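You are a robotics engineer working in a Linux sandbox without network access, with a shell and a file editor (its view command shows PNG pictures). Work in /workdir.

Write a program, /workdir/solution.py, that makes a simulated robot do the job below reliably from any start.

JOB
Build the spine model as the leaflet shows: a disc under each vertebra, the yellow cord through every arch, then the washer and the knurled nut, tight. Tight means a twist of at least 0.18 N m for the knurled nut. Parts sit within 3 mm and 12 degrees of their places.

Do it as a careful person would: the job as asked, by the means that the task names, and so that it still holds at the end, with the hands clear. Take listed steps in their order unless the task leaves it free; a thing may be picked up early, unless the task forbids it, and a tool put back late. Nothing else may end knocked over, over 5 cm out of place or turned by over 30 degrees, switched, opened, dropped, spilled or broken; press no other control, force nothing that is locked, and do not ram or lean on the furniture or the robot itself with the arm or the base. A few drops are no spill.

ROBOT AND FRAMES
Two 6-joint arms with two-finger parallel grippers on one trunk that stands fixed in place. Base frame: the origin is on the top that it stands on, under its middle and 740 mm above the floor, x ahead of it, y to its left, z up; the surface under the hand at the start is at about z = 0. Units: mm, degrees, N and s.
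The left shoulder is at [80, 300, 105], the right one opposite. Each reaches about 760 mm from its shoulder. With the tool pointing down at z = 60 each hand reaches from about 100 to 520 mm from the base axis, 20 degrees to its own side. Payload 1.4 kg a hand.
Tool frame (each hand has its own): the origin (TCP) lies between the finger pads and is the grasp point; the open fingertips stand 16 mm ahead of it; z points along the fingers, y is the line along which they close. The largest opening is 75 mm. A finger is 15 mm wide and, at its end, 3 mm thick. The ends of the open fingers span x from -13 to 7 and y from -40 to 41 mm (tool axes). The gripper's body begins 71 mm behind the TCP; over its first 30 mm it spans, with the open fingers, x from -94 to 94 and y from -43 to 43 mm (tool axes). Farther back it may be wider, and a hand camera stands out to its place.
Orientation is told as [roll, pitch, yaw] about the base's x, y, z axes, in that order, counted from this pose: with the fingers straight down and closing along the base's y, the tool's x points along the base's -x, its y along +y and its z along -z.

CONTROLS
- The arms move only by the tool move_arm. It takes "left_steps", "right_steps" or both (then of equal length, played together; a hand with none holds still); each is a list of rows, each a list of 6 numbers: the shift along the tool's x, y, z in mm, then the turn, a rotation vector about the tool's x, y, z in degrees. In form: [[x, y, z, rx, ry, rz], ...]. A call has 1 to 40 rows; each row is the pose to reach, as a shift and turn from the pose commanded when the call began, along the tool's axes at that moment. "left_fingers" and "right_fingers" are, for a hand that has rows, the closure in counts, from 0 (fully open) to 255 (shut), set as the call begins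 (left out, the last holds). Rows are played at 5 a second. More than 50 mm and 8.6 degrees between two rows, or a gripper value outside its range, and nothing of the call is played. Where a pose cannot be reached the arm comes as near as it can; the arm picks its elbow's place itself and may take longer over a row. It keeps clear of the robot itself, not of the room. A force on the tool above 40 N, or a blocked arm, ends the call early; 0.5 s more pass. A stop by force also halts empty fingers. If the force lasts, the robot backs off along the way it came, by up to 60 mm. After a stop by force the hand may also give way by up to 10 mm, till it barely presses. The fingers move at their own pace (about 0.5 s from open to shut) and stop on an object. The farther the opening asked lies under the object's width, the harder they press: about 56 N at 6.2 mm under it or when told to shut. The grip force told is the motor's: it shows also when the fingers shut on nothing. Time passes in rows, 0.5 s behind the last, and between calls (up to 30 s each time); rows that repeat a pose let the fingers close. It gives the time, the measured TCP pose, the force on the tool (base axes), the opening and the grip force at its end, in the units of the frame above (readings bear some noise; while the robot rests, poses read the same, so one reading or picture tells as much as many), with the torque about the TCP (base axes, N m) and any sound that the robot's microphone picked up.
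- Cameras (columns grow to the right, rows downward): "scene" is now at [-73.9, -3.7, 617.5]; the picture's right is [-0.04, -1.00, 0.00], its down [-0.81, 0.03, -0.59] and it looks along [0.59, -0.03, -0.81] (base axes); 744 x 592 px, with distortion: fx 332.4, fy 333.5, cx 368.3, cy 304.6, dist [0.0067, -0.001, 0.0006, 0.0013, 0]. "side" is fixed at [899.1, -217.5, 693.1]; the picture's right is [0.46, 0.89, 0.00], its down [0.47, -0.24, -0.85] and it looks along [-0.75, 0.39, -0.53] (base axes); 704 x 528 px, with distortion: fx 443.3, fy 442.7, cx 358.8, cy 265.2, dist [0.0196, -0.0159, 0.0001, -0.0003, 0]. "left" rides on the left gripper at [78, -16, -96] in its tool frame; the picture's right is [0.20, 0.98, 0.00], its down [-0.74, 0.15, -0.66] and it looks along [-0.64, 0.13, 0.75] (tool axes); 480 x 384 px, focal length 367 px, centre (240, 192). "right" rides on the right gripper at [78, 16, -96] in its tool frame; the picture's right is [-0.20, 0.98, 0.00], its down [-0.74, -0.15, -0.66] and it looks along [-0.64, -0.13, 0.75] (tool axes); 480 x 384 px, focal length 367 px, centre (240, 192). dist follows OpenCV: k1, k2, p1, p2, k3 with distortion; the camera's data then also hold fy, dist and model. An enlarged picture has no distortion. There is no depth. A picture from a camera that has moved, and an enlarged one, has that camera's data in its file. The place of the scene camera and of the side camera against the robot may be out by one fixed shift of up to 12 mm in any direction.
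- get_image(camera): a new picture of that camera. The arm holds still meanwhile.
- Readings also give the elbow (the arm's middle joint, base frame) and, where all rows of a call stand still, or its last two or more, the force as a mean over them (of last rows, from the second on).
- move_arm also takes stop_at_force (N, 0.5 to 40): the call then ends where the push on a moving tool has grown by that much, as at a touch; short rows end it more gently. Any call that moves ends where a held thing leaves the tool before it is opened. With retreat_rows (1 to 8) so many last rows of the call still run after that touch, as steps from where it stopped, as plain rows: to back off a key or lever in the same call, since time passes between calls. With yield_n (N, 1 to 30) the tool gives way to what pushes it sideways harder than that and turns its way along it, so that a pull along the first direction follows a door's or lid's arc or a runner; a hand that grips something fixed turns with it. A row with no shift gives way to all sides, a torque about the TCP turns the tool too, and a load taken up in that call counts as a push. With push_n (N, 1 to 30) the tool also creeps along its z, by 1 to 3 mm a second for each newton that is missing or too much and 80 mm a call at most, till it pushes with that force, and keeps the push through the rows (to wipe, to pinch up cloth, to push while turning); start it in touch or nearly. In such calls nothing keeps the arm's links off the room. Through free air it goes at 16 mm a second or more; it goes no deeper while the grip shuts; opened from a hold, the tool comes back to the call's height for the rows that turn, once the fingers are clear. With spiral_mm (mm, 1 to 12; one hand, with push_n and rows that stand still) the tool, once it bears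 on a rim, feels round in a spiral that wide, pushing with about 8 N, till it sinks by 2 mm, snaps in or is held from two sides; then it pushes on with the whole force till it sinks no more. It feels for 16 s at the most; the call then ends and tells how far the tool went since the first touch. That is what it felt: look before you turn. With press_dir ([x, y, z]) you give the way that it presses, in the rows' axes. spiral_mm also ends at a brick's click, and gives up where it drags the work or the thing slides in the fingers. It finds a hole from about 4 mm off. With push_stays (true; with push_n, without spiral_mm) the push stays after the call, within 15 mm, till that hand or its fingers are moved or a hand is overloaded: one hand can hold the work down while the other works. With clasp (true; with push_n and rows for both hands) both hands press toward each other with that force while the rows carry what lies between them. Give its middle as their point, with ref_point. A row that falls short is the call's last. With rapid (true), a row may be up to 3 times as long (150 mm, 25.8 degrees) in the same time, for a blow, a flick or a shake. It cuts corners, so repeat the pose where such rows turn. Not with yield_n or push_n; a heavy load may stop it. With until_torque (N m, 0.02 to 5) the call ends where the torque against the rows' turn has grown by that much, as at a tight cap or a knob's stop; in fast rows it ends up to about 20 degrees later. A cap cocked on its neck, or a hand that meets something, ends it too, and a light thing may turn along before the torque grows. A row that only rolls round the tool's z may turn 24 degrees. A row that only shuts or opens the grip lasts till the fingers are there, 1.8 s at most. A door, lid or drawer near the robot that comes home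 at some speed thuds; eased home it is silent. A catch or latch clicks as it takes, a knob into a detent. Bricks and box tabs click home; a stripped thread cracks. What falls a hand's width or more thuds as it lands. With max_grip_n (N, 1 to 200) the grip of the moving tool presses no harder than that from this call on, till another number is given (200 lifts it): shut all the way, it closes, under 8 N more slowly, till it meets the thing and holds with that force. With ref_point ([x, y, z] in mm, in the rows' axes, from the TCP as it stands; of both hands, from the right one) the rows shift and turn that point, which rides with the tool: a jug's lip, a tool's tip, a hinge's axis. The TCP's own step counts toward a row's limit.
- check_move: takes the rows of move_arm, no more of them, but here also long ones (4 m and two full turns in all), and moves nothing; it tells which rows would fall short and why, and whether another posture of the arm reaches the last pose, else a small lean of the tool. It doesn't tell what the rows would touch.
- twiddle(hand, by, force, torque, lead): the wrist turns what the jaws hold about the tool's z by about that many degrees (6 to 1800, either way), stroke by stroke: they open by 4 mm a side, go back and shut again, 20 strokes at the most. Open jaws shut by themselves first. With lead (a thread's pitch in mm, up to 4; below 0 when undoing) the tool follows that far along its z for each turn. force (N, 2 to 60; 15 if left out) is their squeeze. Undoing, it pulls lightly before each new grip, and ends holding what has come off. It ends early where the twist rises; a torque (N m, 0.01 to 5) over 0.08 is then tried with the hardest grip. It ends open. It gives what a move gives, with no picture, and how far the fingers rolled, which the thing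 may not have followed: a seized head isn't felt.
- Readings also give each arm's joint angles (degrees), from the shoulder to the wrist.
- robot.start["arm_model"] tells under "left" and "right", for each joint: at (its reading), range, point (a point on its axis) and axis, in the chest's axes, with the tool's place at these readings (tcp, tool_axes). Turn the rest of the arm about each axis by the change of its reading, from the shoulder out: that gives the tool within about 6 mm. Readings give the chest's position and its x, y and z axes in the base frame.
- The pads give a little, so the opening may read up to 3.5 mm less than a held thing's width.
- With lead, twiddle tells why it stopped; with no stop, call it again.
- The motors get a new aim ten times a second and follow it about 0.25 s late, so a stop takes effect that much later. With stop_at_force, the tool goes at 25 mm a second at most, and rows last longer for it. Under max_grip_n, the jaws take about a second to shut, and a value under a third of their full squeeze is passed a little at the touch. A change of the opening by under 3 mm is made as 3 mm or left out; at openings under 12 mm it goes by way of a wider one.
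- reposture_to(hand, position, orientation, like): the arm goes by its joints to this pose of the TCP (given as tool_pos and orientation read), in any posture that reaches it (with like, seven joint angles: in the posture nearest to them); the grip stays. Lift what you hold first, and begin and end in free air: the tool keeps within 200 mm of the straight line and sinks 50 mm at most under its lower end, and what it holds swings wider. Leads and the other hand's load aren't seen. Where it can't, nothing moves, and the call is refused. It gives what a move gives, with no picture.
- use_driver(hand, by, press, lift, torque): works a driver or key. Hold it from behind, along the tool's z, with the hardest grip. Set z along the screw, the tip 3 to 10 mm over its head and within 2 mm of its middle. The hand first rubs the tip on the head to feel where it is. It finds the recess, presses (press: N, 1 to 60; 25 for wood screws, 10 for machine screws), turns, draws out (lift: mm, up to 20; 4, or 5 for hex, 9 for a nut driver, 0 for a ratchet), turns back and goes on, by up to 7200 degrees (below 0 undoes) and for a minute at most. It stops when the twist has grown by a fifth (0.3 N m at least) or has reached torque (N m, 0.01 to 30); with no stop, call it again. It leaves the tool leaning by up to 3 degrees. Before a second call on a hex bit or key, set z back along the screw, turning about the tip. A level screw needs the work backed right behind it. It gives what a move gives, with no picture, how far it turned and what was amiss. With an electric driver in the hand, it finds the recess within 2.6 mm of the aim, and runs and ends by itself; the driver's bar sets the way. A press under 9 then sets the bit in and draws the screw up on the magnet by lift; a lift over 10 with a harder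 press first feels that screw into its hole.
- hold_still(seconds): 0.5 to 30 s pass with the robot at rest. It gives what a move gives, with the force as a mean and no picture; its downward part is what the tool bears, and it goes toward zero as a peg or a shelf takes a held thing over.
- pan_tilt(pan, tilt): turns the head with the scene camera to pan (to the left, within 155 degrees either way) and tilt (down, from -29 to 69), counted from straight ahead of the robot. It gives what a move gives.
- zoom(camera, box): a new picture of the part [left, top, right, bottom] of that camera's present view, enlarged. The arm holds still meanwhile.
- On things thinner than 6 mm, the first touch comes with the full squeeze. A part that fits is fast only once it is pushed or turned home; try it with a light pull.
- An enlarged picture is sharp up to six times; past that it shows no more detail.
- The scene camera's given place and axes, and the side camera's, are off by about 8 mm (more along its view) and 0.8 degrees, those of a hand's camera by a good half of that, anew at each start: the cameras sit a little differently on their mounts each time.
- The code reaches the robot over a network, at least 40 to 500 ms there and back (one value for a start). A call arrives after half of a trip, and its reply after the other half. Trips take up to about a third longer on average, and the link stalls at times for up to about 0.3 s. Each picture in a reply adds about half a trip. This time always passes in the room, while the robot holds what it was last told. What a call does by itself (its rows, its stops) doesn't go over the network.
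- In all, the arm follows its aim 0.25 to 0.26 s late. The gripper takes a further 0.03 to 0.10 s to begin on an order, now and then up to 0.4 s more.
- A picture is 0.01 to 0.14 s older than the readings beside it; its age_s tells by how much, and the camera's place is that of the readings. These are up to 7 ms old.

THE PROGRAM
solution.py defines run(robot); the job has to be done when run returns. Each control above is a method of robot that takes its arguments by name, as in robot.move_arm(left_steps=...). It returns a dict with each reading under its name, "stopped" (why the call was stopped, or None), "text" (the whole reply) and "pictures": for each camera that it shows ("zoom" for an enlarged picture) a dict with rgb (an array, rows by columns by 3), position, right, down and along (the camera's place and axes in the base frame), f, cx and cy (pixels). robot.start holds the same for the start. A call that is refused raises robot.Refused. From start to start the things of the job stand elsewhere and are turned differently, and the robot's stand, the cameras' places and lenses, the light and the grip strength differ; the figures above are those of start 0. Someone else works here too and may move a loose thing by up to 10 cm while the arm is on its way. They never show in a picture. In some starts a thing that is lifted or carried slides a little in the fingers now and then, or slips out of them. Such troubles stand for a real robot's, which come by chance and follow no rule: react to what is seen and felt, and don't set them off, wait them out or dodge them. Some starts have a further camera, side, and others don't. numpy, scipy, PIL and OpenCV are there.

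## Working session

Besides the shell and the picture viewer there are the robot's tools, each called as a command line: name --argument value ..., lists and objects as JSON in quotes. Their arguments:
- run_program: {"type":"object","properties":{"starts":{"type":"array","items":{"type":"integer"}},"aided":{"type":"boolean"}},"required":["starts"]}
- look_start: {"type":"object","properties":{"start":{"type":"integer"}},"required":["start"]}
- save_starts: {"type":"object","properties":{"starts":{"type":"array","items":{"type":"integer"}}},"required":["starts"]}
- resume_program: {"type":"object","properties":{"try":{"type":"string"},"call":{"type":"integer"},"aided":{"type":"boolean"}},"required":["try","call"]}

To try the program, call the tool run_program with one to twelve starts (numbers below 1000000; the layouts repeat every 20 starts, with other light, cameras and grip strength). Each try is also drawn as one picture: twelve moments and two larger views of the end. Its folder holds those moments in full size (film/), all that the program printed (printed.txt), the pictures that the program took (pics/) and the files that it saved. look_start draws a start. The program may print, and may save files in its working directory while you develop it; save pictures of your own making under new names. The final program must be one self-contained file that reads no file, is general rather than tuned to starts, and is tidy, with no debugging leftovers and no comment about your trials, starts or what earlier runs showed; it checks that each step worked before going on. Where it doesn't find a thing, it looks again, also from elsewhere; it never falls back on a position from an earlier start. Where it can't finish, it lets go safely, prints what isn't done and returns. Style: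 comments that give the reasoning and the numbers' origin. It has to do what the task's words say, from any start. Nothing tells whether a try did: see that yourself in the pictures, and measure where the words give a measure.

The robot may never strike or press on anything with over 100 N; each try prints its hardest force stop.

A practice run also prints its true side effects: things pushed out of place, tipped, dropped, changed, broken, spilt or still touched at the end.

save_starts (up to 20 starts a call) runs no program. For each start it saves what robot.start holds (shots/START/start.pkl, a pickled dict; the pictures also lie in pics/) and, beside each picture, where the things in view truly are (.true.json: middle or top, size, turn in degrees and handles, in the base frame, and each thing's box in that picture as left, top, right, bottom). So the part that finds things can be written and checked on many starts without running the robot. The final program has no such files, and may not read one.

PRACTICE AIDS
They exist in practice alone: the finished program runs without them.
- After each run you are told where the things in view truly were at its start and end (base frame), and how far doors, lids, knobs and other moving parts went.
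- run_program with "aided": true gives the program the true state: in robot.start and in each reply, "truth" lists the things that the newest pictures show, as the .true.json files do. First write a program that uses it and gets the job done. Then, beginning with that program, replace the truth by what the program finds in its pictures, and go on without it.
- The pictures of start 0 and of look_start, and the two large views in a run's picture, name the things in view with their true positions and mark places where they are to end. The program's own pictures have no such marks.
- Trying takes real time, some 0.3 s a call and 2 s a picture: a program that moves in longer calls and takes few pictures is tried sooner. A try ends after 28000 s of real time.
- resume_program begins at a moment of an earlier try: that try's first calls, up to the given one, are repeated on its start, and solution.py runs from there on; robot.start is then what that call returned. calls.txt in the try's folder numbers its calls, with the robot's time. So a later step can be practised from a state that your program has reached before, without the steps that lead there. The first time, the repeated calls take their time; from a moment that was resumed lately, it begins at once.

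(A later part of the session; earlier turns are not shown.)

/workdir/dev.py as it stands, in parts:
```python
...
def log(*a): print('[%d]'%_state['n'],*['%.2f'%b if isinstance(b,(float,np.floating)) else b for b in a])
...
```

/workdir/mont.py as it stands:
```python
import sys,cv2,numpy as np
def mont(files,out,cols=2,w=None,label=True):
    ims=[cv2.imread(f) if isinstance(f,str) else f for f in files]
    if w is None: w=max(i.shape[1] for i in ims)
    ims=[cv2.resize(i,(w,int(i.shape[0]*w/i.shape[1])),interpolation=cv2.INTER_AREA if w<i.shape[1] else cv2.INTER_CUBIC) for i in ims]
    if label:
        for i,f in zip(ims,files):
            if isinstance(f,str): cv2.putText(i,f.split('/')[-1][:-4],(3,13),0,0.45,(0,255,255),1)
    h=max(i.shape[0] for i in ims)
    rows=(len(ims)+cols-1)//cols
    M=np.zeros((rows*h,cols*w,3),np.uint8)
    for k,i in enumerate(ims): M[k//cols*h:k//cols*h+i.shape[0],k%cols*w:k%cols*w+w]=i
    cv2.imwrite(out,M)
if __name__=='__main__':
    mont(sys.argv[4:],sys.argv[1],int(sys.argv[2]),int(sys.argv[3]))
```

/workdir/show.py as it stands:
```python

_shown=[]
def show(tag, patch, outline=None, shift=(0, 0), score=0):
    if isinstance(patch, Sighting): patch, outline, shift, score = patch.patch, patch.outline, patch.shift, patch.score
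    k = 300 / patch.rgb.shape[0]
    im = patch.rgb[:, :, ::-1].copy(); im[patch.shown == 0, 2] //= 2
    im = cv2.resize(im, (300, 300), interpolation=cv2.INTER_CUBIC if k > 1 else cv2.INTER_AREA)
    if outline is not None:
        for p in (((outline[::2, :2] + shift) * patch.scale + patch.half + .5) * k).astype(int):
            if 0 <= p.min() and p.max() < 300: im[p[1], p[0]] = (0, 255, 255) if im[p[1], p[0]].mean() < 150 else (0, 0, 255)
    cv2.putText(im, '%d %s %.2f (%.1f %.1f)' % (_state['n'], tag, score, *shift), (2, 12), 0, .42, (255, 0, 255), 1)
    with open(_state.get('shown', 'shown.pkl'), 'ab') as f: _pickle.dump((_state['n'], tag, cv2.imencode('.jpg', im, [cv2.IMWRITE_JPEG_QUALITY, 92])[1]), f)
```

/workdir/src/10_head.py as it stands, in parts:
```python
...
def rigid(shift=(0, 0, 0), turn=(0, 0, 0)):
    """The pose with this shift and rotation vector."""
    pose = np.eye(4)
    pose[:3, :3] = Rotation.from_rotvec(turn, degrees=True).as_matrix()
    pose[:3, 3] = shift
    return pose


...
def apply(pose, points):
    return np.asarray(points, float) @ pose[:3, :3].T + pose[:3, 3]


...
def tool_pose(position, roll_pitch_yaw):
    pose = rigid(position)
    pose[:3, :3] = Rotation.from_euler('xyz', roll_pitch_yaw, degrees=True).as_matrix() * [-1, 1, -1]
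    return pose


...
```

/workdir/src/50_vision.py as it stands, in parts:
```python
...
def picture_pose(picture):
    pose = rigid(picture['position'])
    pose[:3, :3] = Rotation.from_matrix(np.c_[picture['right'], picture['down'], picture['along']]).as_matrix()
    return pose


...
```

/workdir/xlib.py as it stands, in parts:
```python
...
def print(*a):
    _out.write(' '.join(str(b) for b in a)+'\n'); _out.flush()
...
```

View /tmp/a.png

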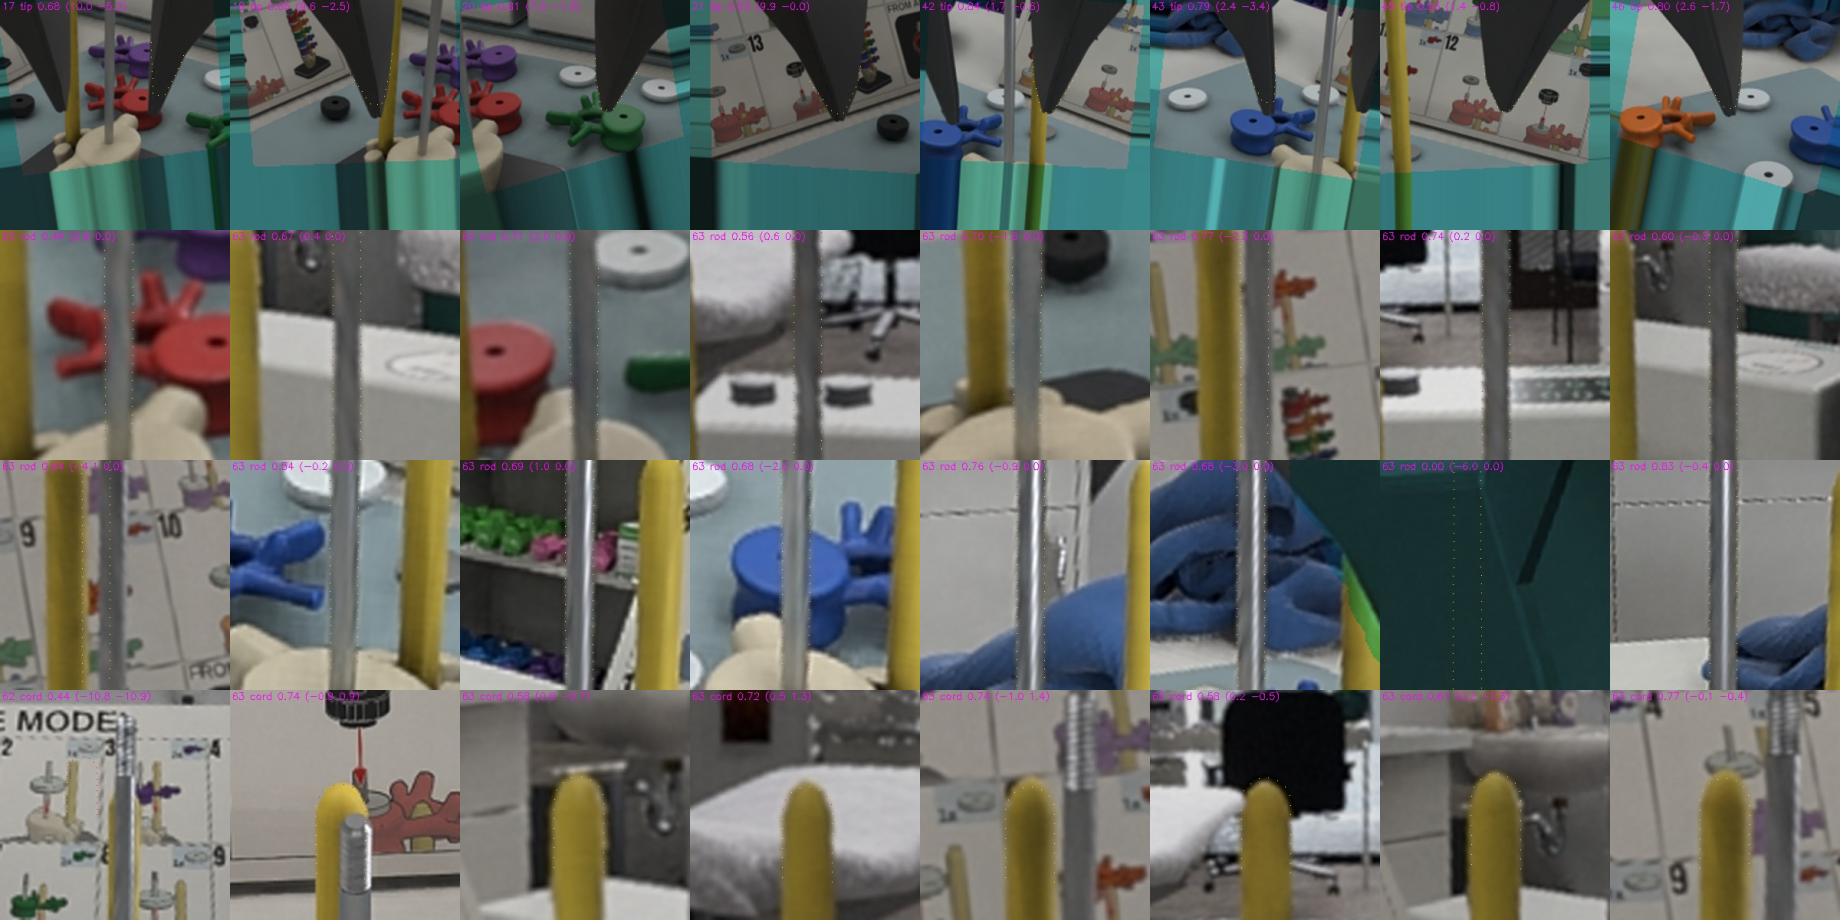

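```bash
cd /workdir; cat > /tmp/f.py <<'E'
import sys,time; sys.path.insert(0,'/workdir')
from dev import *
L=pickle.load(open('runs/008_start3/log.pkl','rb')); D=[]
for i in (1,2,3,4,7,8,9,10):
    p=L[i]; h=p['cam']; r=p['read']; loc=np.linalg.inv(tool_pose(r[h+'_tool_pos'],r[h+'_orientation']))@picture_pose(p)
    g=cv2.GaussianBlur(p['rgb'][...,1],(0,0),.8).astype(float); bg=np.median(g[:30]); fg=np.percentile(g[250:],25)
    m=g<(bg+fg)/2+3; lab,_=ndimage.label(cv2.morphologyEx(m.astype(np.uint8),cv2.MORPH_OPEN,np.ones((3,3)))); k=np.bincount(lab[150:300,60:420].ravel()); k[0]=0
    c=max(cv2.findContours((lab==k.argmax()).astype(np.uint8),0,1)[0],key=len)[:,0].astype(float); top=c[c[:,1].argmin()]
    c=c[np.linalg.norm(c-top,axis=1)<190][::3]; side=-1 if i in(1,3,7,9) else 1
    D.append((h=='right',side,r[h+'_width'],loc,(c-[p['cx']-.5,p['cy']-.5])/p['f'],p)); print(len(c),r[h+'_width'],end='; ')
def corners(x):
    t0,t1,t2,f0,f1,toe,rr,rr2=x
    C=[(11-rr,0,16),(11,0,16-rr),(11-rr2,t0,16),(11,t0,16-rr2),(f0,0,16),(f0,t0,16),(11,toe*16,0),(11,t1,0),(11,toe*36,-20),(11,t2,-20),(f1,toe*36,-20)]
    return np.array(C)
def hull(x,d):
    rt,side,w,loc,c,p=d; m=x[8+3*rt:11+3*rt]; P=corners(x[:8])*[1,side,1]+[0,side*w/2,0]
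    s=apply(np.linalg.inv(loc@rigid(m)),P); return cv2.convexHull((s[:,:2]/s[:,2:]*135).astype(np.float32))
def res(x):
    return np.r_[np.concatenate([[cv2.pointPolygonTest(H,(float(a),float(b)),True) for a,b in d[4]*135] for d in D for H in [hull(x,d)]]),(x-x0)*.02]
x0=np.array([2.5,7,12,0,-36,0.0,1,1,9,0,-3,1,-1,-1.])
f=least_squares(res,x0+.01,diff_step=1e-2,loss='soft_l1',f_scale=.1); print(f.x,np.median(abs(f.fun)),np.percentile(abs(f.fun),90))
ims=[]
for d in D:
    p=d[5]; im=p['rgb'][:,:,::-1].copy(); cv2.polylines(im,[(hull(f.x,d)/135*p['f']+[p['cx'],p['cy']]).astype(np.int32)],True,(0,255,255),1); ims.append(im[:260])
mont(ims,'/tmp/a.png',4,400)
E
python3 /tmp/f.py
```

```text
117 75.0; 120 75.0; 122 41.0; 124 41.0; 135 75.0; 118 75.0; 122 41.0; 124 41.0; [  2.51   5.46   8.94  -0.06 -29.79  -0.03   1.28   0.13   9.08   2.33  -4.27   2.31  -0.    -1.01] 0.05041091777609101 0.32064979850141884
```

View /tmp/a.png

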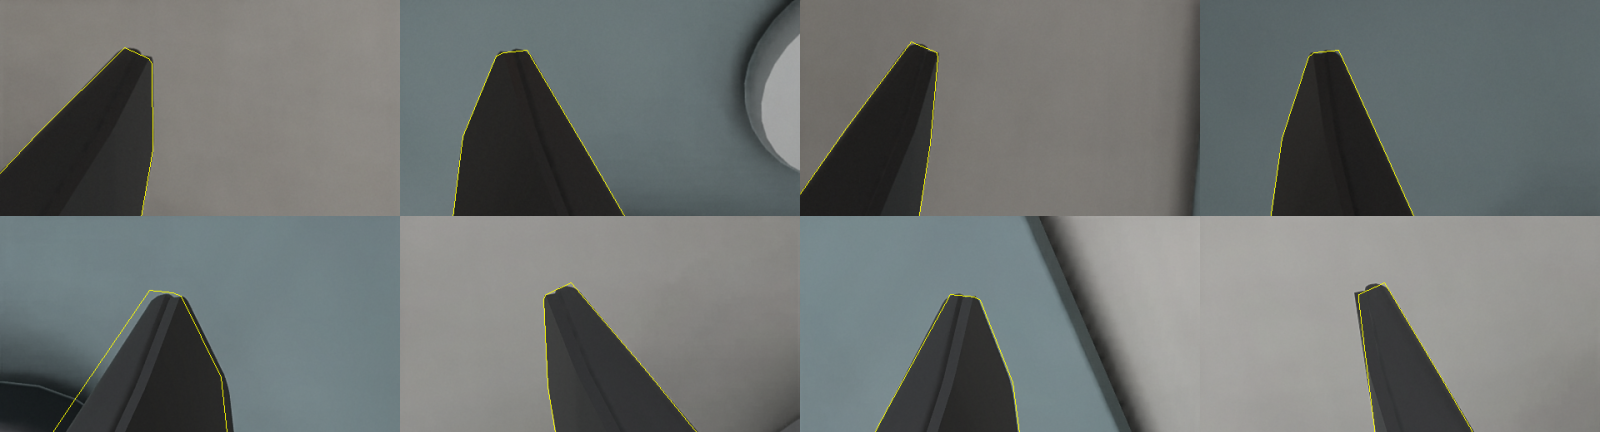

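```bash
cd /workdir && ls -la && cat build.py && wc -l src/*
```

```text
total 172
drwxr-xr-x  7 agent agent  4096 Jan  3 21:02 .
drwxr-xr-x 22 root  root   4096 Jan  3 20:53 ..
-rw-r--r--  1 agent agent   577 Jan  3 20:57 build.py
-rw-r--r--  1 agent agent  2828 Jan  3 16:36 cal1.py
-rw-r--r--  1 agent agent  2255 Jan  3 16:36 cal2.py
-rw-r--r--  1 agent agent  2500 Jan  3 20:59 dev.py
-rw-r--r--  1 agent agent  1312 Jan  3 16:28 e1.py
-rw-r--r--  1 agent agent  1218 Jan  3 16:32 e2.py
-rw-r--r--  1 agent agent  1980 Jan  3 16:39 e3.py
-rw-r--r--  1 agent agent  1333 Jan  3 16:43 e4.py
-rw-r--r--  1 agent agent   789 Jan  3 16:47 e5.py
-rw-r--r--  1 agent agent   573 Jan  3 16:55 e6.py
-rw-r--r--  1 agent agent  3913 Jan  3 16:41 geo.py
-rw-r--r--  1 agent agent  2985 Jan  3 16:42 geo2.py
-rw-r--r--  1 agent agent  1427 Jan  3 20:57 harness.py
-rw-r--r--  1 agent agent  1831 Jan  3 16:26 kin.py
-rw-r--r--  1 agent agent   788 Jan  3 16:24 mont.py
drwxr-xr-x  2 agent agent  4096 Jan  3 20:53 pics
drwxr-xr-x 20 agent agent  4096 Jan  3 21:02 runs
drwxr-xr-x 22 agent agent  4096 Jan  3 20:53 shots
-rw-r--r--  1 agent agent   913 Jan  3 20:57 show.py
-rw-r--r--  1 agent agent 61577 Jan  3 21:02 solution.py
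drwxr-xr-x  2 agent agent  4096 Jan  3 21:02 src
drwxr-xr-x  3 agent agent  4096 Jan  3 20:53 start0
-rw-r--r--  1 agent agent   571 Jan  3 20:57 x1.py
-rw-r--r--  1 agent agent   107 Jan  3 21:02 x2.py
-rw-r--r--  1 agent agent  2823 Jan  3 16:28 xlib.py
"""python3 build.py [dev|final] [experiment.py]: join src/*.py into solution.py; lines with log( are dev only"""
import sys,glob,re
s=''.join(open(f).read() for f in sorted(glob.glob('/workdir/src/*.py')))
if sys.argv[1]=='final':
    s=''.join(l for l in s.splitlines(True) if not re.match(r'\s*(log|show)\(',l))
    s=s.rstrip()+'\n'
else:
    for f in sys.argv[2:]: s+='\n'+open(f).read()
    s+=open('/workdir/show.py').read()+open('/workdir/harness.py').read()
compile(s,'solution.py','exec'); open('/workdir/solution.py','w').write(s); print(len(s.splitlines()),'lines')
   80 src/10_head.py
  232 src/20_arm.py
  116 src/30_parts.py
  108 src/40_space.py
  401 src/50_vision.py
   58 src/60_calibration.py
  206 src/70_bench.py
 1201 total
```

```bash
cd /workdir && cat src/10_head.py src/20_arm.py
```

```text
"""Build the spine model: discs and vertebrae onto the rod, then washer and nut.

Units are mm, degrees, N and N m; poses are 4 x 4 matrices in the base frame.
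"""
import cv2
import numpy as np
from scipy import ndimage
from scipy.optimize import least_squares
from scipy.spatial.transform import Rotation

UP = np.array([0.0, 0.0, 1.0])


class Trouble(Exception):
    """A step did not work out; the caller may look again and retry."""


# ---------------------------------------------------------------- geometry

def unit(v):
    return v / np.maximum(np.linalg.norm(v, axis=-1, keepdims=True), 1e-9)


def wrap(angle):
    return (angle + 180.0) % 360.0 - 180.0


def level(azimuth):
    """The horizontal unit vector with this azimuth."""
    a = np.radians(azimuth)
    return np.stack([np.cos(a), np.sin(a), 0 * a], axis=-1)


def bearing(v):
    return np.degrees(np.arctan2(v[1], v[0]))


def rigid(shift=(0, 0, 0), turn=(0, 0, 0)):
    """The pose with this shift and rotation vector."""
    pose = np.eye(4)
    pose[:3, :3] = Rotation.from_rotvec(turn, degrees=True).as_matrix()
    pose[:3, 3] = shift
    return pose


def turn_of(pose):
    return Rotation.from_matrix(pose[..., :3, :3]).as_rotvec(degrees=True)


def apply(pose, points):
    return np.asarray(points, float) @ pose[:3, :3].T + pose[:3, 3]


def moved(pose, shift):
    return rigid(shift) @ pose


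def turned(pose, turn, centre):
    """The pose after a turn about a point, both given in the base frame."""
    return rigid(centre, turn) @ rigid(-np.asarray(centre)) @ pose


def tool_pose(position, roll_pitch_yaw):
    pose = rigid(position)
    pose[:3, :3] = Rotation.from_euler('xyz', roll_pitch_yaw, degrees=True).as_matrix() * [-1, 1, -1]
    return pose


def hand_pose(position, tilt, azimuth):
    """Jaws closing level; the fingers lean from straight down toward the azimuth."""
    return tool_pose(position, [0, -tilt, azimuth])


def between(start, end, count):
    """Poses on the straight way from start to end, both included."""
    turn = turn_of(end @ np.linalg.inv(start))
    shift = end[:3, 3] - start[:3, 3]
    return np.array([moved(turned(start, s * turn, start[:3, 3]), s * shift)
                     for s in np.linspace(0, 1, count)])


# -------------------------------------------------------------------- arms

JOINTS = [0, 1, 3, 4, 5, 6]     # the third of the seven listed joints is a dummy
# Friction leaves a motor this far behind its aim, and a link is a further PLAY behind
# its motor (degrees; measured by reversing each joint and watching with the hand camera).
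LAG = np.array([0.2, 0.4, 0.4, 0.7, 0.5, 0.4])
PLAY = np.array([0.15, 0.0, 0.0, 0.05, 0.13, 0.1])


class Link:
    """The connection to the robot; it keeps the newest readings."""

    def __init__(self, robot):
        self.robot = robot
        self.reply = robot.start

    def call(self, control, **arguments):
        try:
            reply = getattr(self.robot, control)(**arguments)
        except self.robot.Refused as refusal:
            raise Trouble(f'{control} was refused: {refusal}') from None
        self.reply = {**self.reply, 'stopped': None, **reply}
        return reply


class Arm:
    """Kinematics and motion of one arm, in true joint angles.

    The true angles differ from the read ones by an offset that the calibration finds.
    Commands lead the wanted angles by the friction lag, so the soft arm keeps to its path.
    """

    def __init__(self, link, name):
        self.link, self.name = link, name
        self.side = 1 if name == 'left' else -1
        start = link.robot.start
        model = start['arm_model'][name]
        chest = rigid(start['chest position'])
        chest[:3, :3] = np.transpose(start['chest axes'])
        self.home = np.array(model['at'])[JOINTS]
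        self.range = np.array(model['range'])[JOINTS]
        self.points = apply(chest, np.array(model['point'])[JOINTS])
        self.axes = unit(np.array(model['axis'])[JOINTS] @ chest[:3, :3].T)
        tool = rigid(model['tcp'])
        tool[:3, :3] = Rotation.from_matrix(np.transpose(model['tool_axes'])).as_matrix()
        self.tool = chest @ tool
        self.twists = np.zeros((6, 4, 4))
        self.twists[:, :3, :3] = np.cross(np.eye(3), self.axes[:, None])
        self.twists[:, :3, 3] = np.cross(self.points, self.axes)
        self.offset = np.zeros(6)       # true minus read angles
        self.bias = np.zeros(6)         # middle of the friction band
        self.lag = LAG.copy()           # half its width
        self.doubt = np.tile(np.diag([0.4, 0.2]) ** 2, (6, 1, 1))       # covariance of these two
        self.lean = np.zeros(6)         # where in that band each command stands, -1 to 1
        self.slack = np.zeros(6)        # how far each link trails its motor
        self.load = None                # the held part and its pose in the tool frame
        self.read = self.motor_angles()
        self.command = None

    def links(self, q):
        """How each link has moved from the model's posture; q may hold many postures."""
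        turn = np.radians(q - self.home)[..., None, None]
        out = np.eye(4) + np.sin(turn) * self.twists + (1 - np.cos(turn)) * (self.twists @ self.twists)
        for j in range(1, 6):
            out[..., j, :, :] = out[..., j - 1, :, :] @ out[..., j, :, :]
        return out

    def fk(self, q):
        return self.links(q)[..., 5, :, :] @ self.tool

    def ik(self, poses, seed=None):
        """Postures for the poses, and how many degrees each stays inside the joint ranges."""
        goal = np.reshape(poses, (-1, 4, 4))
        q = np.tile(self.home if seed is None else seed, (len(goal), 1))
        if seed is None:
            away = (goal[:, :3, 3] - 150 * goal[:, :3, 2] - self.points[0]).T
            q[:, 0] = -bearing(away)
            q[:, 5] = wrap(bearing(away) - bearing(goal[:, :3, 1].T) + 90) * np.sign(-self.axes[5, 2])
        for _ in range(40):
            links = self.links(q)
            now = links[:, 5] @ self.tool
            # A radian counts like 200 mm, about the length of the hand.
            miss = np.c_[goal[:, :3, 3] - now[:, :3, 3],
                         200 * np.radians(turn_of(goal @ np.linalg.inv(now)))]
            if np.abs(miss).max() < 0.005:
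                break
            axes = np.einsum('njab,jb->nja', links[..., :3, :3], self.axes)
            points = np.einsum('njab,jb->nja', links[..., :3, :3], self.points) + links[..., :3, 3]
            rates = np.concatenate([np.cross(axes, now[:, None, :3, 3] - points), 200 * axes], axis=2)
            step = np.degrees(np.linalg.solve(rates @ rates.transpose(0, 2, 1) + 25 * np.eye(6),
                                              rates @ miss[..., None])[..., 0])
            q += step * np.minimum(1, 20 / (np.abs(step).max(axis=1, keepdims=True) + 1e-9))
        room = np.where(np.abs(miss).max(axis=1) < 0.3, self.room(q), -99.0)
        return (q, room) if np.ndim(poses) == 3 else (q[0], room[0])

    def room(self, q):
        """Degrees left to the nearest joint limit, for the true and for the read angles."""
        low = self.range[:, 0] + np.maximum(self.offset, 0)
        high = self.range[:, 1] + np.minimum(self.offset, 0)
        return np.minimum(q - low, high - q).min(axis=-1)

    def reading(self, what):
        return self.link.reply[f'{self.name}_{what}']

    def motor_angles(self):
        """The tool's pose is read more finely than the joints, so the angles come from it."""
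        pose = tool_pose(self.reading('tool_pos'), self.reading('orientation'))
        return self.ik(pose, np.array(self.reading('joint angles'))[JOINTS])[0]

    @property
    def q(self):
        return self.read - self.slack + self.offset

    @property
    def pose(self):
        return self.fk(self.q)

    @property
    def width(self):
        return self.reading('width')

    def update(self):
        read = self.motor_angles()
        self.slack = np.clip(self.slack + read - self.read, -PLAY, PLAY)
        self.read = read

    def resync(self):
        """Make the commanded pose known again, which a cut-short call leaves open."""
        self.update()
        here = self.fk(self.read)
        angles = Rotation.from_matrix(here[:3, :3] * [-1, 1, -1]).as_euler('xyz', degrees=True)
        self.link.call('reposture_to', hand=self.name, position=here[:3, 3].tolist(),
                       orientation=angles.tolist(), like=np.insert(self.read, 2, 0).tolist())
        self.command = self.read.copy()
        self.update()
        self.lean = np.clip((self.command - self.read - self.bias) / self.lag, -1, 1)
        self.aim = self.q

    def play(self, path, trim=True, **options):
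        """Run through the postures, a row each.

        With trim, what is left of the error corrects later commands; it must be off
        whenever the hand may bear on something, or the push would keep growing.
        """
        if self.command is None:
            self.resync()
        commands, before = [], self.q
        for q in path:
            # A joint that turns back by 0.1 degree has its command cross the whole band.
            self.lean = np.clip(self.lean + (q - self.aim) / 0.05, -1, 1)
            self.aim = q
            commands.append(q - self.offset + self.bias + self.lean * (self.lag + PLAY))
        rows, last = [], self.command
        for command in commands:
            step = np.linalg.inv(self.fk(last)) @ self.fk(command)
            parts = int(max(np.linalg.norm(step[:3, 3]) / 48, np.linalg.norm(turn_of(step)) / 8.2)) + 1
            rows.extend(np.linspace(last, command, parts + 1)[1:])
            last = command
        # A row's turn is told from the call's start, so a call must stay well under 180 degrees.
        while rows:
            steps = np.linalg.inv(self.fk(self.command)) @ self.fk(np.array(rows[:40]))
            turns = turn_of(steps)
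            count = np.argmax(np.r_[np.linalg.norm(turns, axis=1) > 150, True])
            steps = np.c_[steps[:, :3, 3], turns][:count]
            reply = self.link.call('move_arm', **{self.name + '_steps': steps.tolist()}, **options)
            self.command, rows = rows[count - 1], rows[count:]
            self.update()
            why = reply['stopped'] or next((key for key in reply if 'out of reach' in key), None)
            if why:
                self.resync()
                raise Trouble(f'the {self.name} arm stopped: {why}')
        # Bias and lag drift with the posture, by about 0.2 and 0.06 degree over 40 degrees.
        self.doubt += np.diag([0.2, 0.06]) ** 2 * (np.abs(self.q - before).max() + 1) / 40
        if trim:
            self.trim()

    def trim(self):
        """Share the error left on each joint between its bias and its lag (a Kalman step)."""
        weights = np.c_[np.ones(6), self.lean] * (np.abs(self.lean) > 0.99)[:, None]
        spread = np.einsum('jab,jb->ja', self.doubt, weights)
        gain = spread / ((spread * weights).sum(axis=1, keepdims=True) + 0.03 ** 2)
        log('trim', self.name, self.q, self.lean, self.command - self.read, self.aim - self.q)
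        self.bias, self.lag = (np.c_[self.bias, self.lag] + gain * (self.aim - self.q)[:, None]).T
        self.bias, self.lag = np.clip(self.bias, -2.5, 2.5), np.clip(self.lag, 0.03, 1.4)
        self.doubt -= gain[:, :, None] * spread[:, None, :]
        self.aim = self.q

    def follow(self, postures, speed=150.0, **options):
        """Go through the postures at about this many mm/s, easing in and out."""
        way = np.vstack([self.q if self.command is None else self.aim, postures])
        poses = self.fk(way)
        steps = np.linalg.inv(poses[:-1]) @ poses[1:]
        # A degree of the hand or of a joint takes as long as 5 or 3.5 mm of travel.
        length = np.max([np.linalg.norm(steps[:, :3, 3], axis=1), 5 * np.linalg.norm(turn_of(steps), axis=1),
                         3.5 * np.abs(np.diff(way, axis=0)).max(axis=1)], axis=0)
        along = np.r_[0, np.cumsum(length + 1e-6)]
        count = int(along[-1] / (0.2 * speed)) + 1
        pace = np.convolve(np.ones(count), [1, 1, 1] if along[-1] > 10 else [1])
        at = along[-1] * np.cumsum(pace) / pace.sum()
        self.play(np.array([np.interp(at, along, joint) for joint in way.T]).T, **options)

    def line(self, goal):
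        """Postures along the straight way to a pose."""
        postures, room = self.ik(between(self.pose, goal, 9)[1:], self.q)
        if room.min() < 0.5:
            raise Trouble(f'the {self.name} arm cannot reach along its way')
        return postures

    def slide(self, goal, speed=80.0, **options):
        self.follow(self.line(goal), speed, **options)

    def settle(self, goal, within=0.5):
        """Go to a pose in free air and correct until the readings show it."""
        self.slide(goal)
        for _ in range(3):
            if np.linalg.norm(self.pose[:3, 3] - goal[:3, 3]) < within:
                break
            self.play([self.ik(goal, self.q)[0]])

    def fingers(self, counts, rows=3, **options):
        """Work the fingers while the arm holds its command."""
        if self.command is None:
            self.resync()
        self.link.call('move_arm', **{self.name + '_steps': [[0] * 6] * rows,
                                      self.name + '_fingers': int(counts)}, **options)
        self.update()

    def open_to(self, width):
        # The crank makes the opening a curved function of the counts (read off the gripper).
        self.fingers(np.interp(width, [0, 22, 37, 41, 51, 75], [255, 180, 130, 115, 80, 0]))
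```

```bash
cd /workdir && cat src/30_parts.py src/40_space.py
```

```text
# ------------------------------------------------------------------ shapes

# Sizes were measured in enlarged pictures. A part's origin is the bottom of its hole;
# a vertebra's x axis points to its arch. The stand's origin is under the rod, on the
# mat, and its x axis points to the cord.
MAT_TOP, MAT_HALF = 10.0, np.array([150.0, 270.0])
ROD_RADIUS, ROD_TOP, SEAT = 3.0, 238.0, 60.0
CORD_RADIUS, CORD_TOP, CORD_BEHIND = 5.0, 216.0, 30.5
BASE_HALF, BASE_TOP, BASE_BEHIND = 65.0, 12.0, 12.5


class Shape:
    """Upright elliptic drums (half axes, bottom, top), rods (ends, radius) and boxes."""

    def __init__(self, drums=(), rods=(), boxes=()):
        self.drums, self.boxes = drums, [np.array(box, float) for box in boxes]
        self.starts, self.ends, self.radii = (np.array([rod[k] for rod in rods], float) for k in range(3))
        corners = [[s * a, s * b, z] for a, b, *heights in drums for z in heights for s in (-1, 1)]
        corners += [end + s * r for *ends, r in zip(self.starts, self.ends, self.radii)
                    for end in ends for s in (-1, 1)]
        corners += [corner for box in self.boxes for corner in box]
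        self.low, self.high = np.min(corners, axis=0), np.max(corners, axis=0)

    def distance(self, p):
        """Distance of points from the surface, below zero inside."""
        found = []
        for a, b, bottom, top in self.drums:
            radial = np.hypot(p[:, 0], p[:, 1]) * (1 - 1 / (np.hypot(p[:, 0] / a, p[:, 1] / b) + 1e-9))
            found.append(beyond(np.c_[radial, np.maximum(bottom - p[:, 2], p[:, 2] - top)]))
        for low, high in self.boxes:
            found.append(beyond(np.maximum(low - p, p - high)))
        if len(self.radii):
            along = self.ends - self.starts
            apart = p[:, None] - self.starts
            share = np.clip((apart * along).sum(axis=2) / ((along ** 2).sum(axis=1) + 1e-9), 0, 1)
            found.append((np.linalg.norm(apart - share[..., None] * along, axis=2) - self.radii).min(axis=1))
        return np.min(found, axis=0)

    def balls(self):
        """Balls (centre, radius) that stand for the shape while it is carried."""
        ring = level(np.arange(0, 360, 22.5))
        out = [[*(spot * [a - 2, b - 2, 0] + z * UP), 2] for a, b, bottom, top in self.drums
               for z in (bottom + 2, top - 2) for spot in ring]
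        out += [[*spot, r] for start, end, r in zip(self.starts, self.ends, self.radii)
                for spot in np.linspace(start, end, 4)]
        return np.array(out)


def beyond(gaps):
    return np.linalg.norm(np.maximum(gaps, 0), axis=1) + np.minimum(gaps.max(axis=1), 0)


class Kind:
    """A sort of part. Its body is made of convex pieces, each a list of rings (inset, z)."""

    def __init__(self, name, half_axes, pieces, tone, rods=(), hole=3.75, hue=None):
        self.name, self.half_axes, self.pieces = name, np.array(half_axes), pieces
        self.tone, self.hole, self.hue = np.array(tone, np.float32), hole, hue
        self.radius, self.height = half_axes[1], pieces[-1][-1][1]
        self.shape = Shape([(*(self.half_axes - min(rings)[0]), rings[0][1], rings[-1][1]) for rings in pieces], rods)


def hue_tone(hue):
    """Weights of the log colour channels under which this hue stands out."""
    return 0.8 * np.cos(np.radians(2 * hue - np.array([0, 120, 240])))


def vertebra(colour, half_width, wing, hue):
    rods = [((44, 0, 10), (67, 0, 7), 3.3), ((44, 0, 10), (67, 0, 13), 3.3)]
    for s in (-1, 1):
        joint = (28, 15.7 * s, 14)
        rods += [((12, 14 * s, 14), joint, 3.5), (joint, (44, 0, 10), 5), (joint, (34, wing * s, 16), 3.5),
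                 (joint, (39.6, 15.8 * s, 24), 3.9), ((44, 4 * s, 10), (44, 9 * s, 7), 3.5)]
    body = [[(1, 0), (0, 1.5), (2.5, 11.5)], [(2.5, 11.5), (0, 21.5), (1, 23)]]
    return Kind(colour + ' vertebra', (18.3, half_width), body, hue_tone(hue), rods, hue=hue)


DISC = Kind('disc', (20.5, 20.5), [[(2, 0), (0.5, 2), (0, 4), (0.5, 6), (2, 8)]], (0.6, 0.2, 0.2))
WASHER = Kind('washer', (13, 13), [[(0, 0), (0, 4)]], (0, 0, 0))
NUT = Kind('nut', (14, 14), [[(6, 0), (6, 4)], [(0, 4), (0, 15)]], (-0.33, -0.33, -0.33), hole=3.3)
# From the bottom up, as the leaflet numbers them; the hue is OpenCV's, 0 to 180.
VERTEBRAE = [vertebra('purple', 24.5, 36.3, 138), vertebra('blue', 24.0, 38.3, 109),
             vertebra('green', 23.4, 41.1, 68), vertebra('orange', 22.6, 37.4, 11),
             vertebra('red', 21.7, 32.3, 0)]
ORDER = [kind for bone in VERTEBRAE for kind in (DISC, bone)] + [WASHER, NUT]

ROD = Shape(rods=[((0, 0, SEAT), (0, 0, ROD_TOP - 1), ROD_RADIUS)])
CORD = Shape(rods=[((CORD_BEHIND, 0, SEAT - 15), (CORD_BEHIND, 0, CORD_TOP - CORD_RADIUS), CORD_RADIUS)])
PEDESTAL = Shape(drums=[(24, 28, 0, SEAT)], rods=[((8, -33, 43), (8, 33, 43), 13)],
                 boxes=[[(BASE_BEHIND - BASE_HALF, -BASE_HALF, 0), (BASE_BEHIND + BASE_HALF, BASE_HALF, BASE_TOP)]])


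class Part:
    def __init__(self, kind, pose):
        self.kind, self.pose = kind, pose

    @property
    def place(self):
        return self.pose[:3, 3]

    @property
    def top(self):
        return apply(self.pose, self.kind.height * UP)

    def with_top(self, top):
        return Part(self.kind, moved(self.pose, top - self.top))

    @property
    def yaw(self):
        return bearing(self.pose[:3, 0])

    @property
    def slope(self):
        return np.degrees(np.arccos(min(1, self.pose[2, 2])))


# --------------------------------------------------------- keeping clear

# A finger in the tool frame, from pictures of one hand by the other: at each z its
# flared edge's x and its thickness. Its other edge runs straight, at FINGER_EDGE.
FINGER = [(16, 0, 3), (10, -5, 4.5), (5, -10, 6), (0, -15, 7), (-7, -23, 8.5), (-15, -31, 10),
          (-25, -42, 13), (-35, -54, 16), (-45, -68, 20), (-58, -91, 24)]
FINGER_EDGE = 11.0


def hand_balls(side, width):
    """Balls (centre, radius) that fill the fingers, the gripper's body and its camera."""
    out = []
    for z, flare, thick in FINGER:
        r = thick / 2
        for x in np.linspace(flare + r, FINGER_EDGE - r, int((FINGER_EDGE - flare) / max(r * 1.3, 4)) + 1):
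            out += [(x, s * (width / 2 + r), min(z, 16 - r), r) for s in (-1, 1)]
    out += [(-85, y, -69, 6) for y in range(-24, 25, 8)]
    out += [(x, y, -75, 12) for x in range(-72, 1, 14) for y in (-36, -18, 0, 18, 36)]
    out += [(-84, 0, -96, 15)] + [(-44, 0, z, 32) for z in (-110, -140, -170)]
    out += [(x, -side * (x + 14) * 0.18, -116, 7) for x in range(0, 75, 12)]
    return np.array(out + [(89, -side * 19, -110, 18)])


def arm_balls(arm, postures, width=None, load=None):
    """Centres (for each posture) and radii of the balls of hand and load, then of the links."""
    links = arm.links(postures)
    hand = hand_balls(arm.side, arm.width if width is None else width)
    if load:
        held = load[0].kind.shape.balls()
        hand = np.vstack([hand, np.c_[apply(load[1], held[:, :3]), held[:, 3]]])
    p = arm.points
    groups = [(5, apply(arm.tool, hand[:, :3]), hand[:, 3]),
              (3, np.array([p[3], p[4], p[4] + 25 * arm.axes[4]]), [48, 42, 42]),
              (2, np.linspace(p[2], p[3], 6)[:-1] + [0, 0, 30], [62, 45, 45, 45, 45]),
              (1, np.linspace(p[1], p[2], 5)[1:-1], [45] * 3)]
    centres = [balls @ links[:, j, :3, :3].transpose(0, 2, 1) + links[:, None, j, :3, 3] for j, balls, _ in groups]
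    return np.concatenate(centres, axis=1), np.concatenate([radii for *_, radii in groups])


def clearance(arm, postures, things, width=None, load=None, floor=MAT_TOP):
    """For each posture, the least gap between the arm and the things (shape, pose), up to 40 mm."""
    centres, radii = arm_balls(arm, postures, width, load)
    gaps = np.minimum(centres[..., 2] - floor - radii, 40)
    for shape, pose in things:
        local = (centres - pose[:3, 3]) @ pose[:3, :3]
        near = np.maximum(shape.low - local, local - shape.high).max(axis=2) - radii < gaps
        if near.any():
            gaps[near] = np.minimum(gaps[near], shape.distance(local[near]) - np.broadcast_to(radii, near.shape)[near])
    # The hand must also stay off its own upper arm and base, which the robot would refuse.
    elbow = arm.links(postures)[:, 1] @ np.r_[arm.points[2], 1]
    for spot in [arm.points[0]] + [arm.points[1] + s * (elbow[:, None, :3] - arm.points[1]) for s in (0, .2, .4, .6)]:
        gaps[:, :-11] = np.minimum(gaps, np.linalg.norm(centres - spot, axis=2) - radii - 55)[:, :-11]
    return gaps.min(axis=1)


def as_obstacle(arm, posture):
    """An arm as the other one has to see it, with 15 mm to spare for the robot's own guard."""
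    centres, radii = arm_balls(arm, posture[None], load=arm.load)
    rods = [(centre, centre, r + 15) for centre, r in zip(centres[0], radii) if r > 2]
    return Shape(rods=rods + [(arm.points[0] * [1, 1, 0], arm.points[1], 65)]), np.eye(4)


def dense(way, step=1.5):
    """The corners of a way in joint space, joined by postures this many degrees apart."""
    legs = [np.linspace(a, b, int(np.abs(b - a).max() / step) + 2)[1:] for a, b in zip(way[:-1], way[1:])]
    return np.vstack(legs)


def find_way(arm, goal, things, margin=14.0):
    """Postures from here to the goal that keep the margin, or what the two ends have of it."""
    ends = np.array([arm.q, goal])
    at_ends = clearance(arm, ends, things, load=arm.load)

    def free(a, b):
        way = dense([a, b])
        # The margin is asked in full from 12 degrees away from either end.
        away = np.abs(way[:, None] - ends).max(axis=2) / 12
        needed = np.minimum(margin, (at_ends - 1 + away * (margin - np.minimum(at_ends, 0))).min(axis=1))
        return all((clearance(arm, way[k::4], things, load=arm.load) >= needed[k::4]).all()
                   for k in range(min(4, len(way))))

    if free(*ends):
        return dense(ends)
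    # Two trees grow from the ends toward random postures, mostly near the direct way.
    random = np.random.default_rng(0)
    trees = [[[ends[0]]], [[ends[1]]]]
    for attempt in range(700):
        near = ends[0] + random.random() * (ends[1] - ends[0])
        target = near + random.normal(size=6) * (10 + attempt / 10) + [0, -10, 10, 0, 0, 0]
        if arm.room(target) < 3 or clearance(arm, target[None], things, load=arm.load)[0] < margin:
            continue
        reached = []
        for tree in trees:
            branch = min(tree, key=lambda b: np.abs(b[-1] - target).max())
            for start in (tree[0], branch)[:1 + (branch is not tree[0])]:
                if free(start[-1], target):
                    tree.append(start + [target])
                    reached.append(tree[-1])
                    break
        if len(reached) == 2:
            way = reached[0] + reached[1][-2::-1]
            for k in range(len(way) - 2, 0, -1):
                if free(way[k - 1], way[k + 1]):
                    del way[k]
            return dense(way)
    raise Trouble(f'the {arm.name} arm finds no free way')
```

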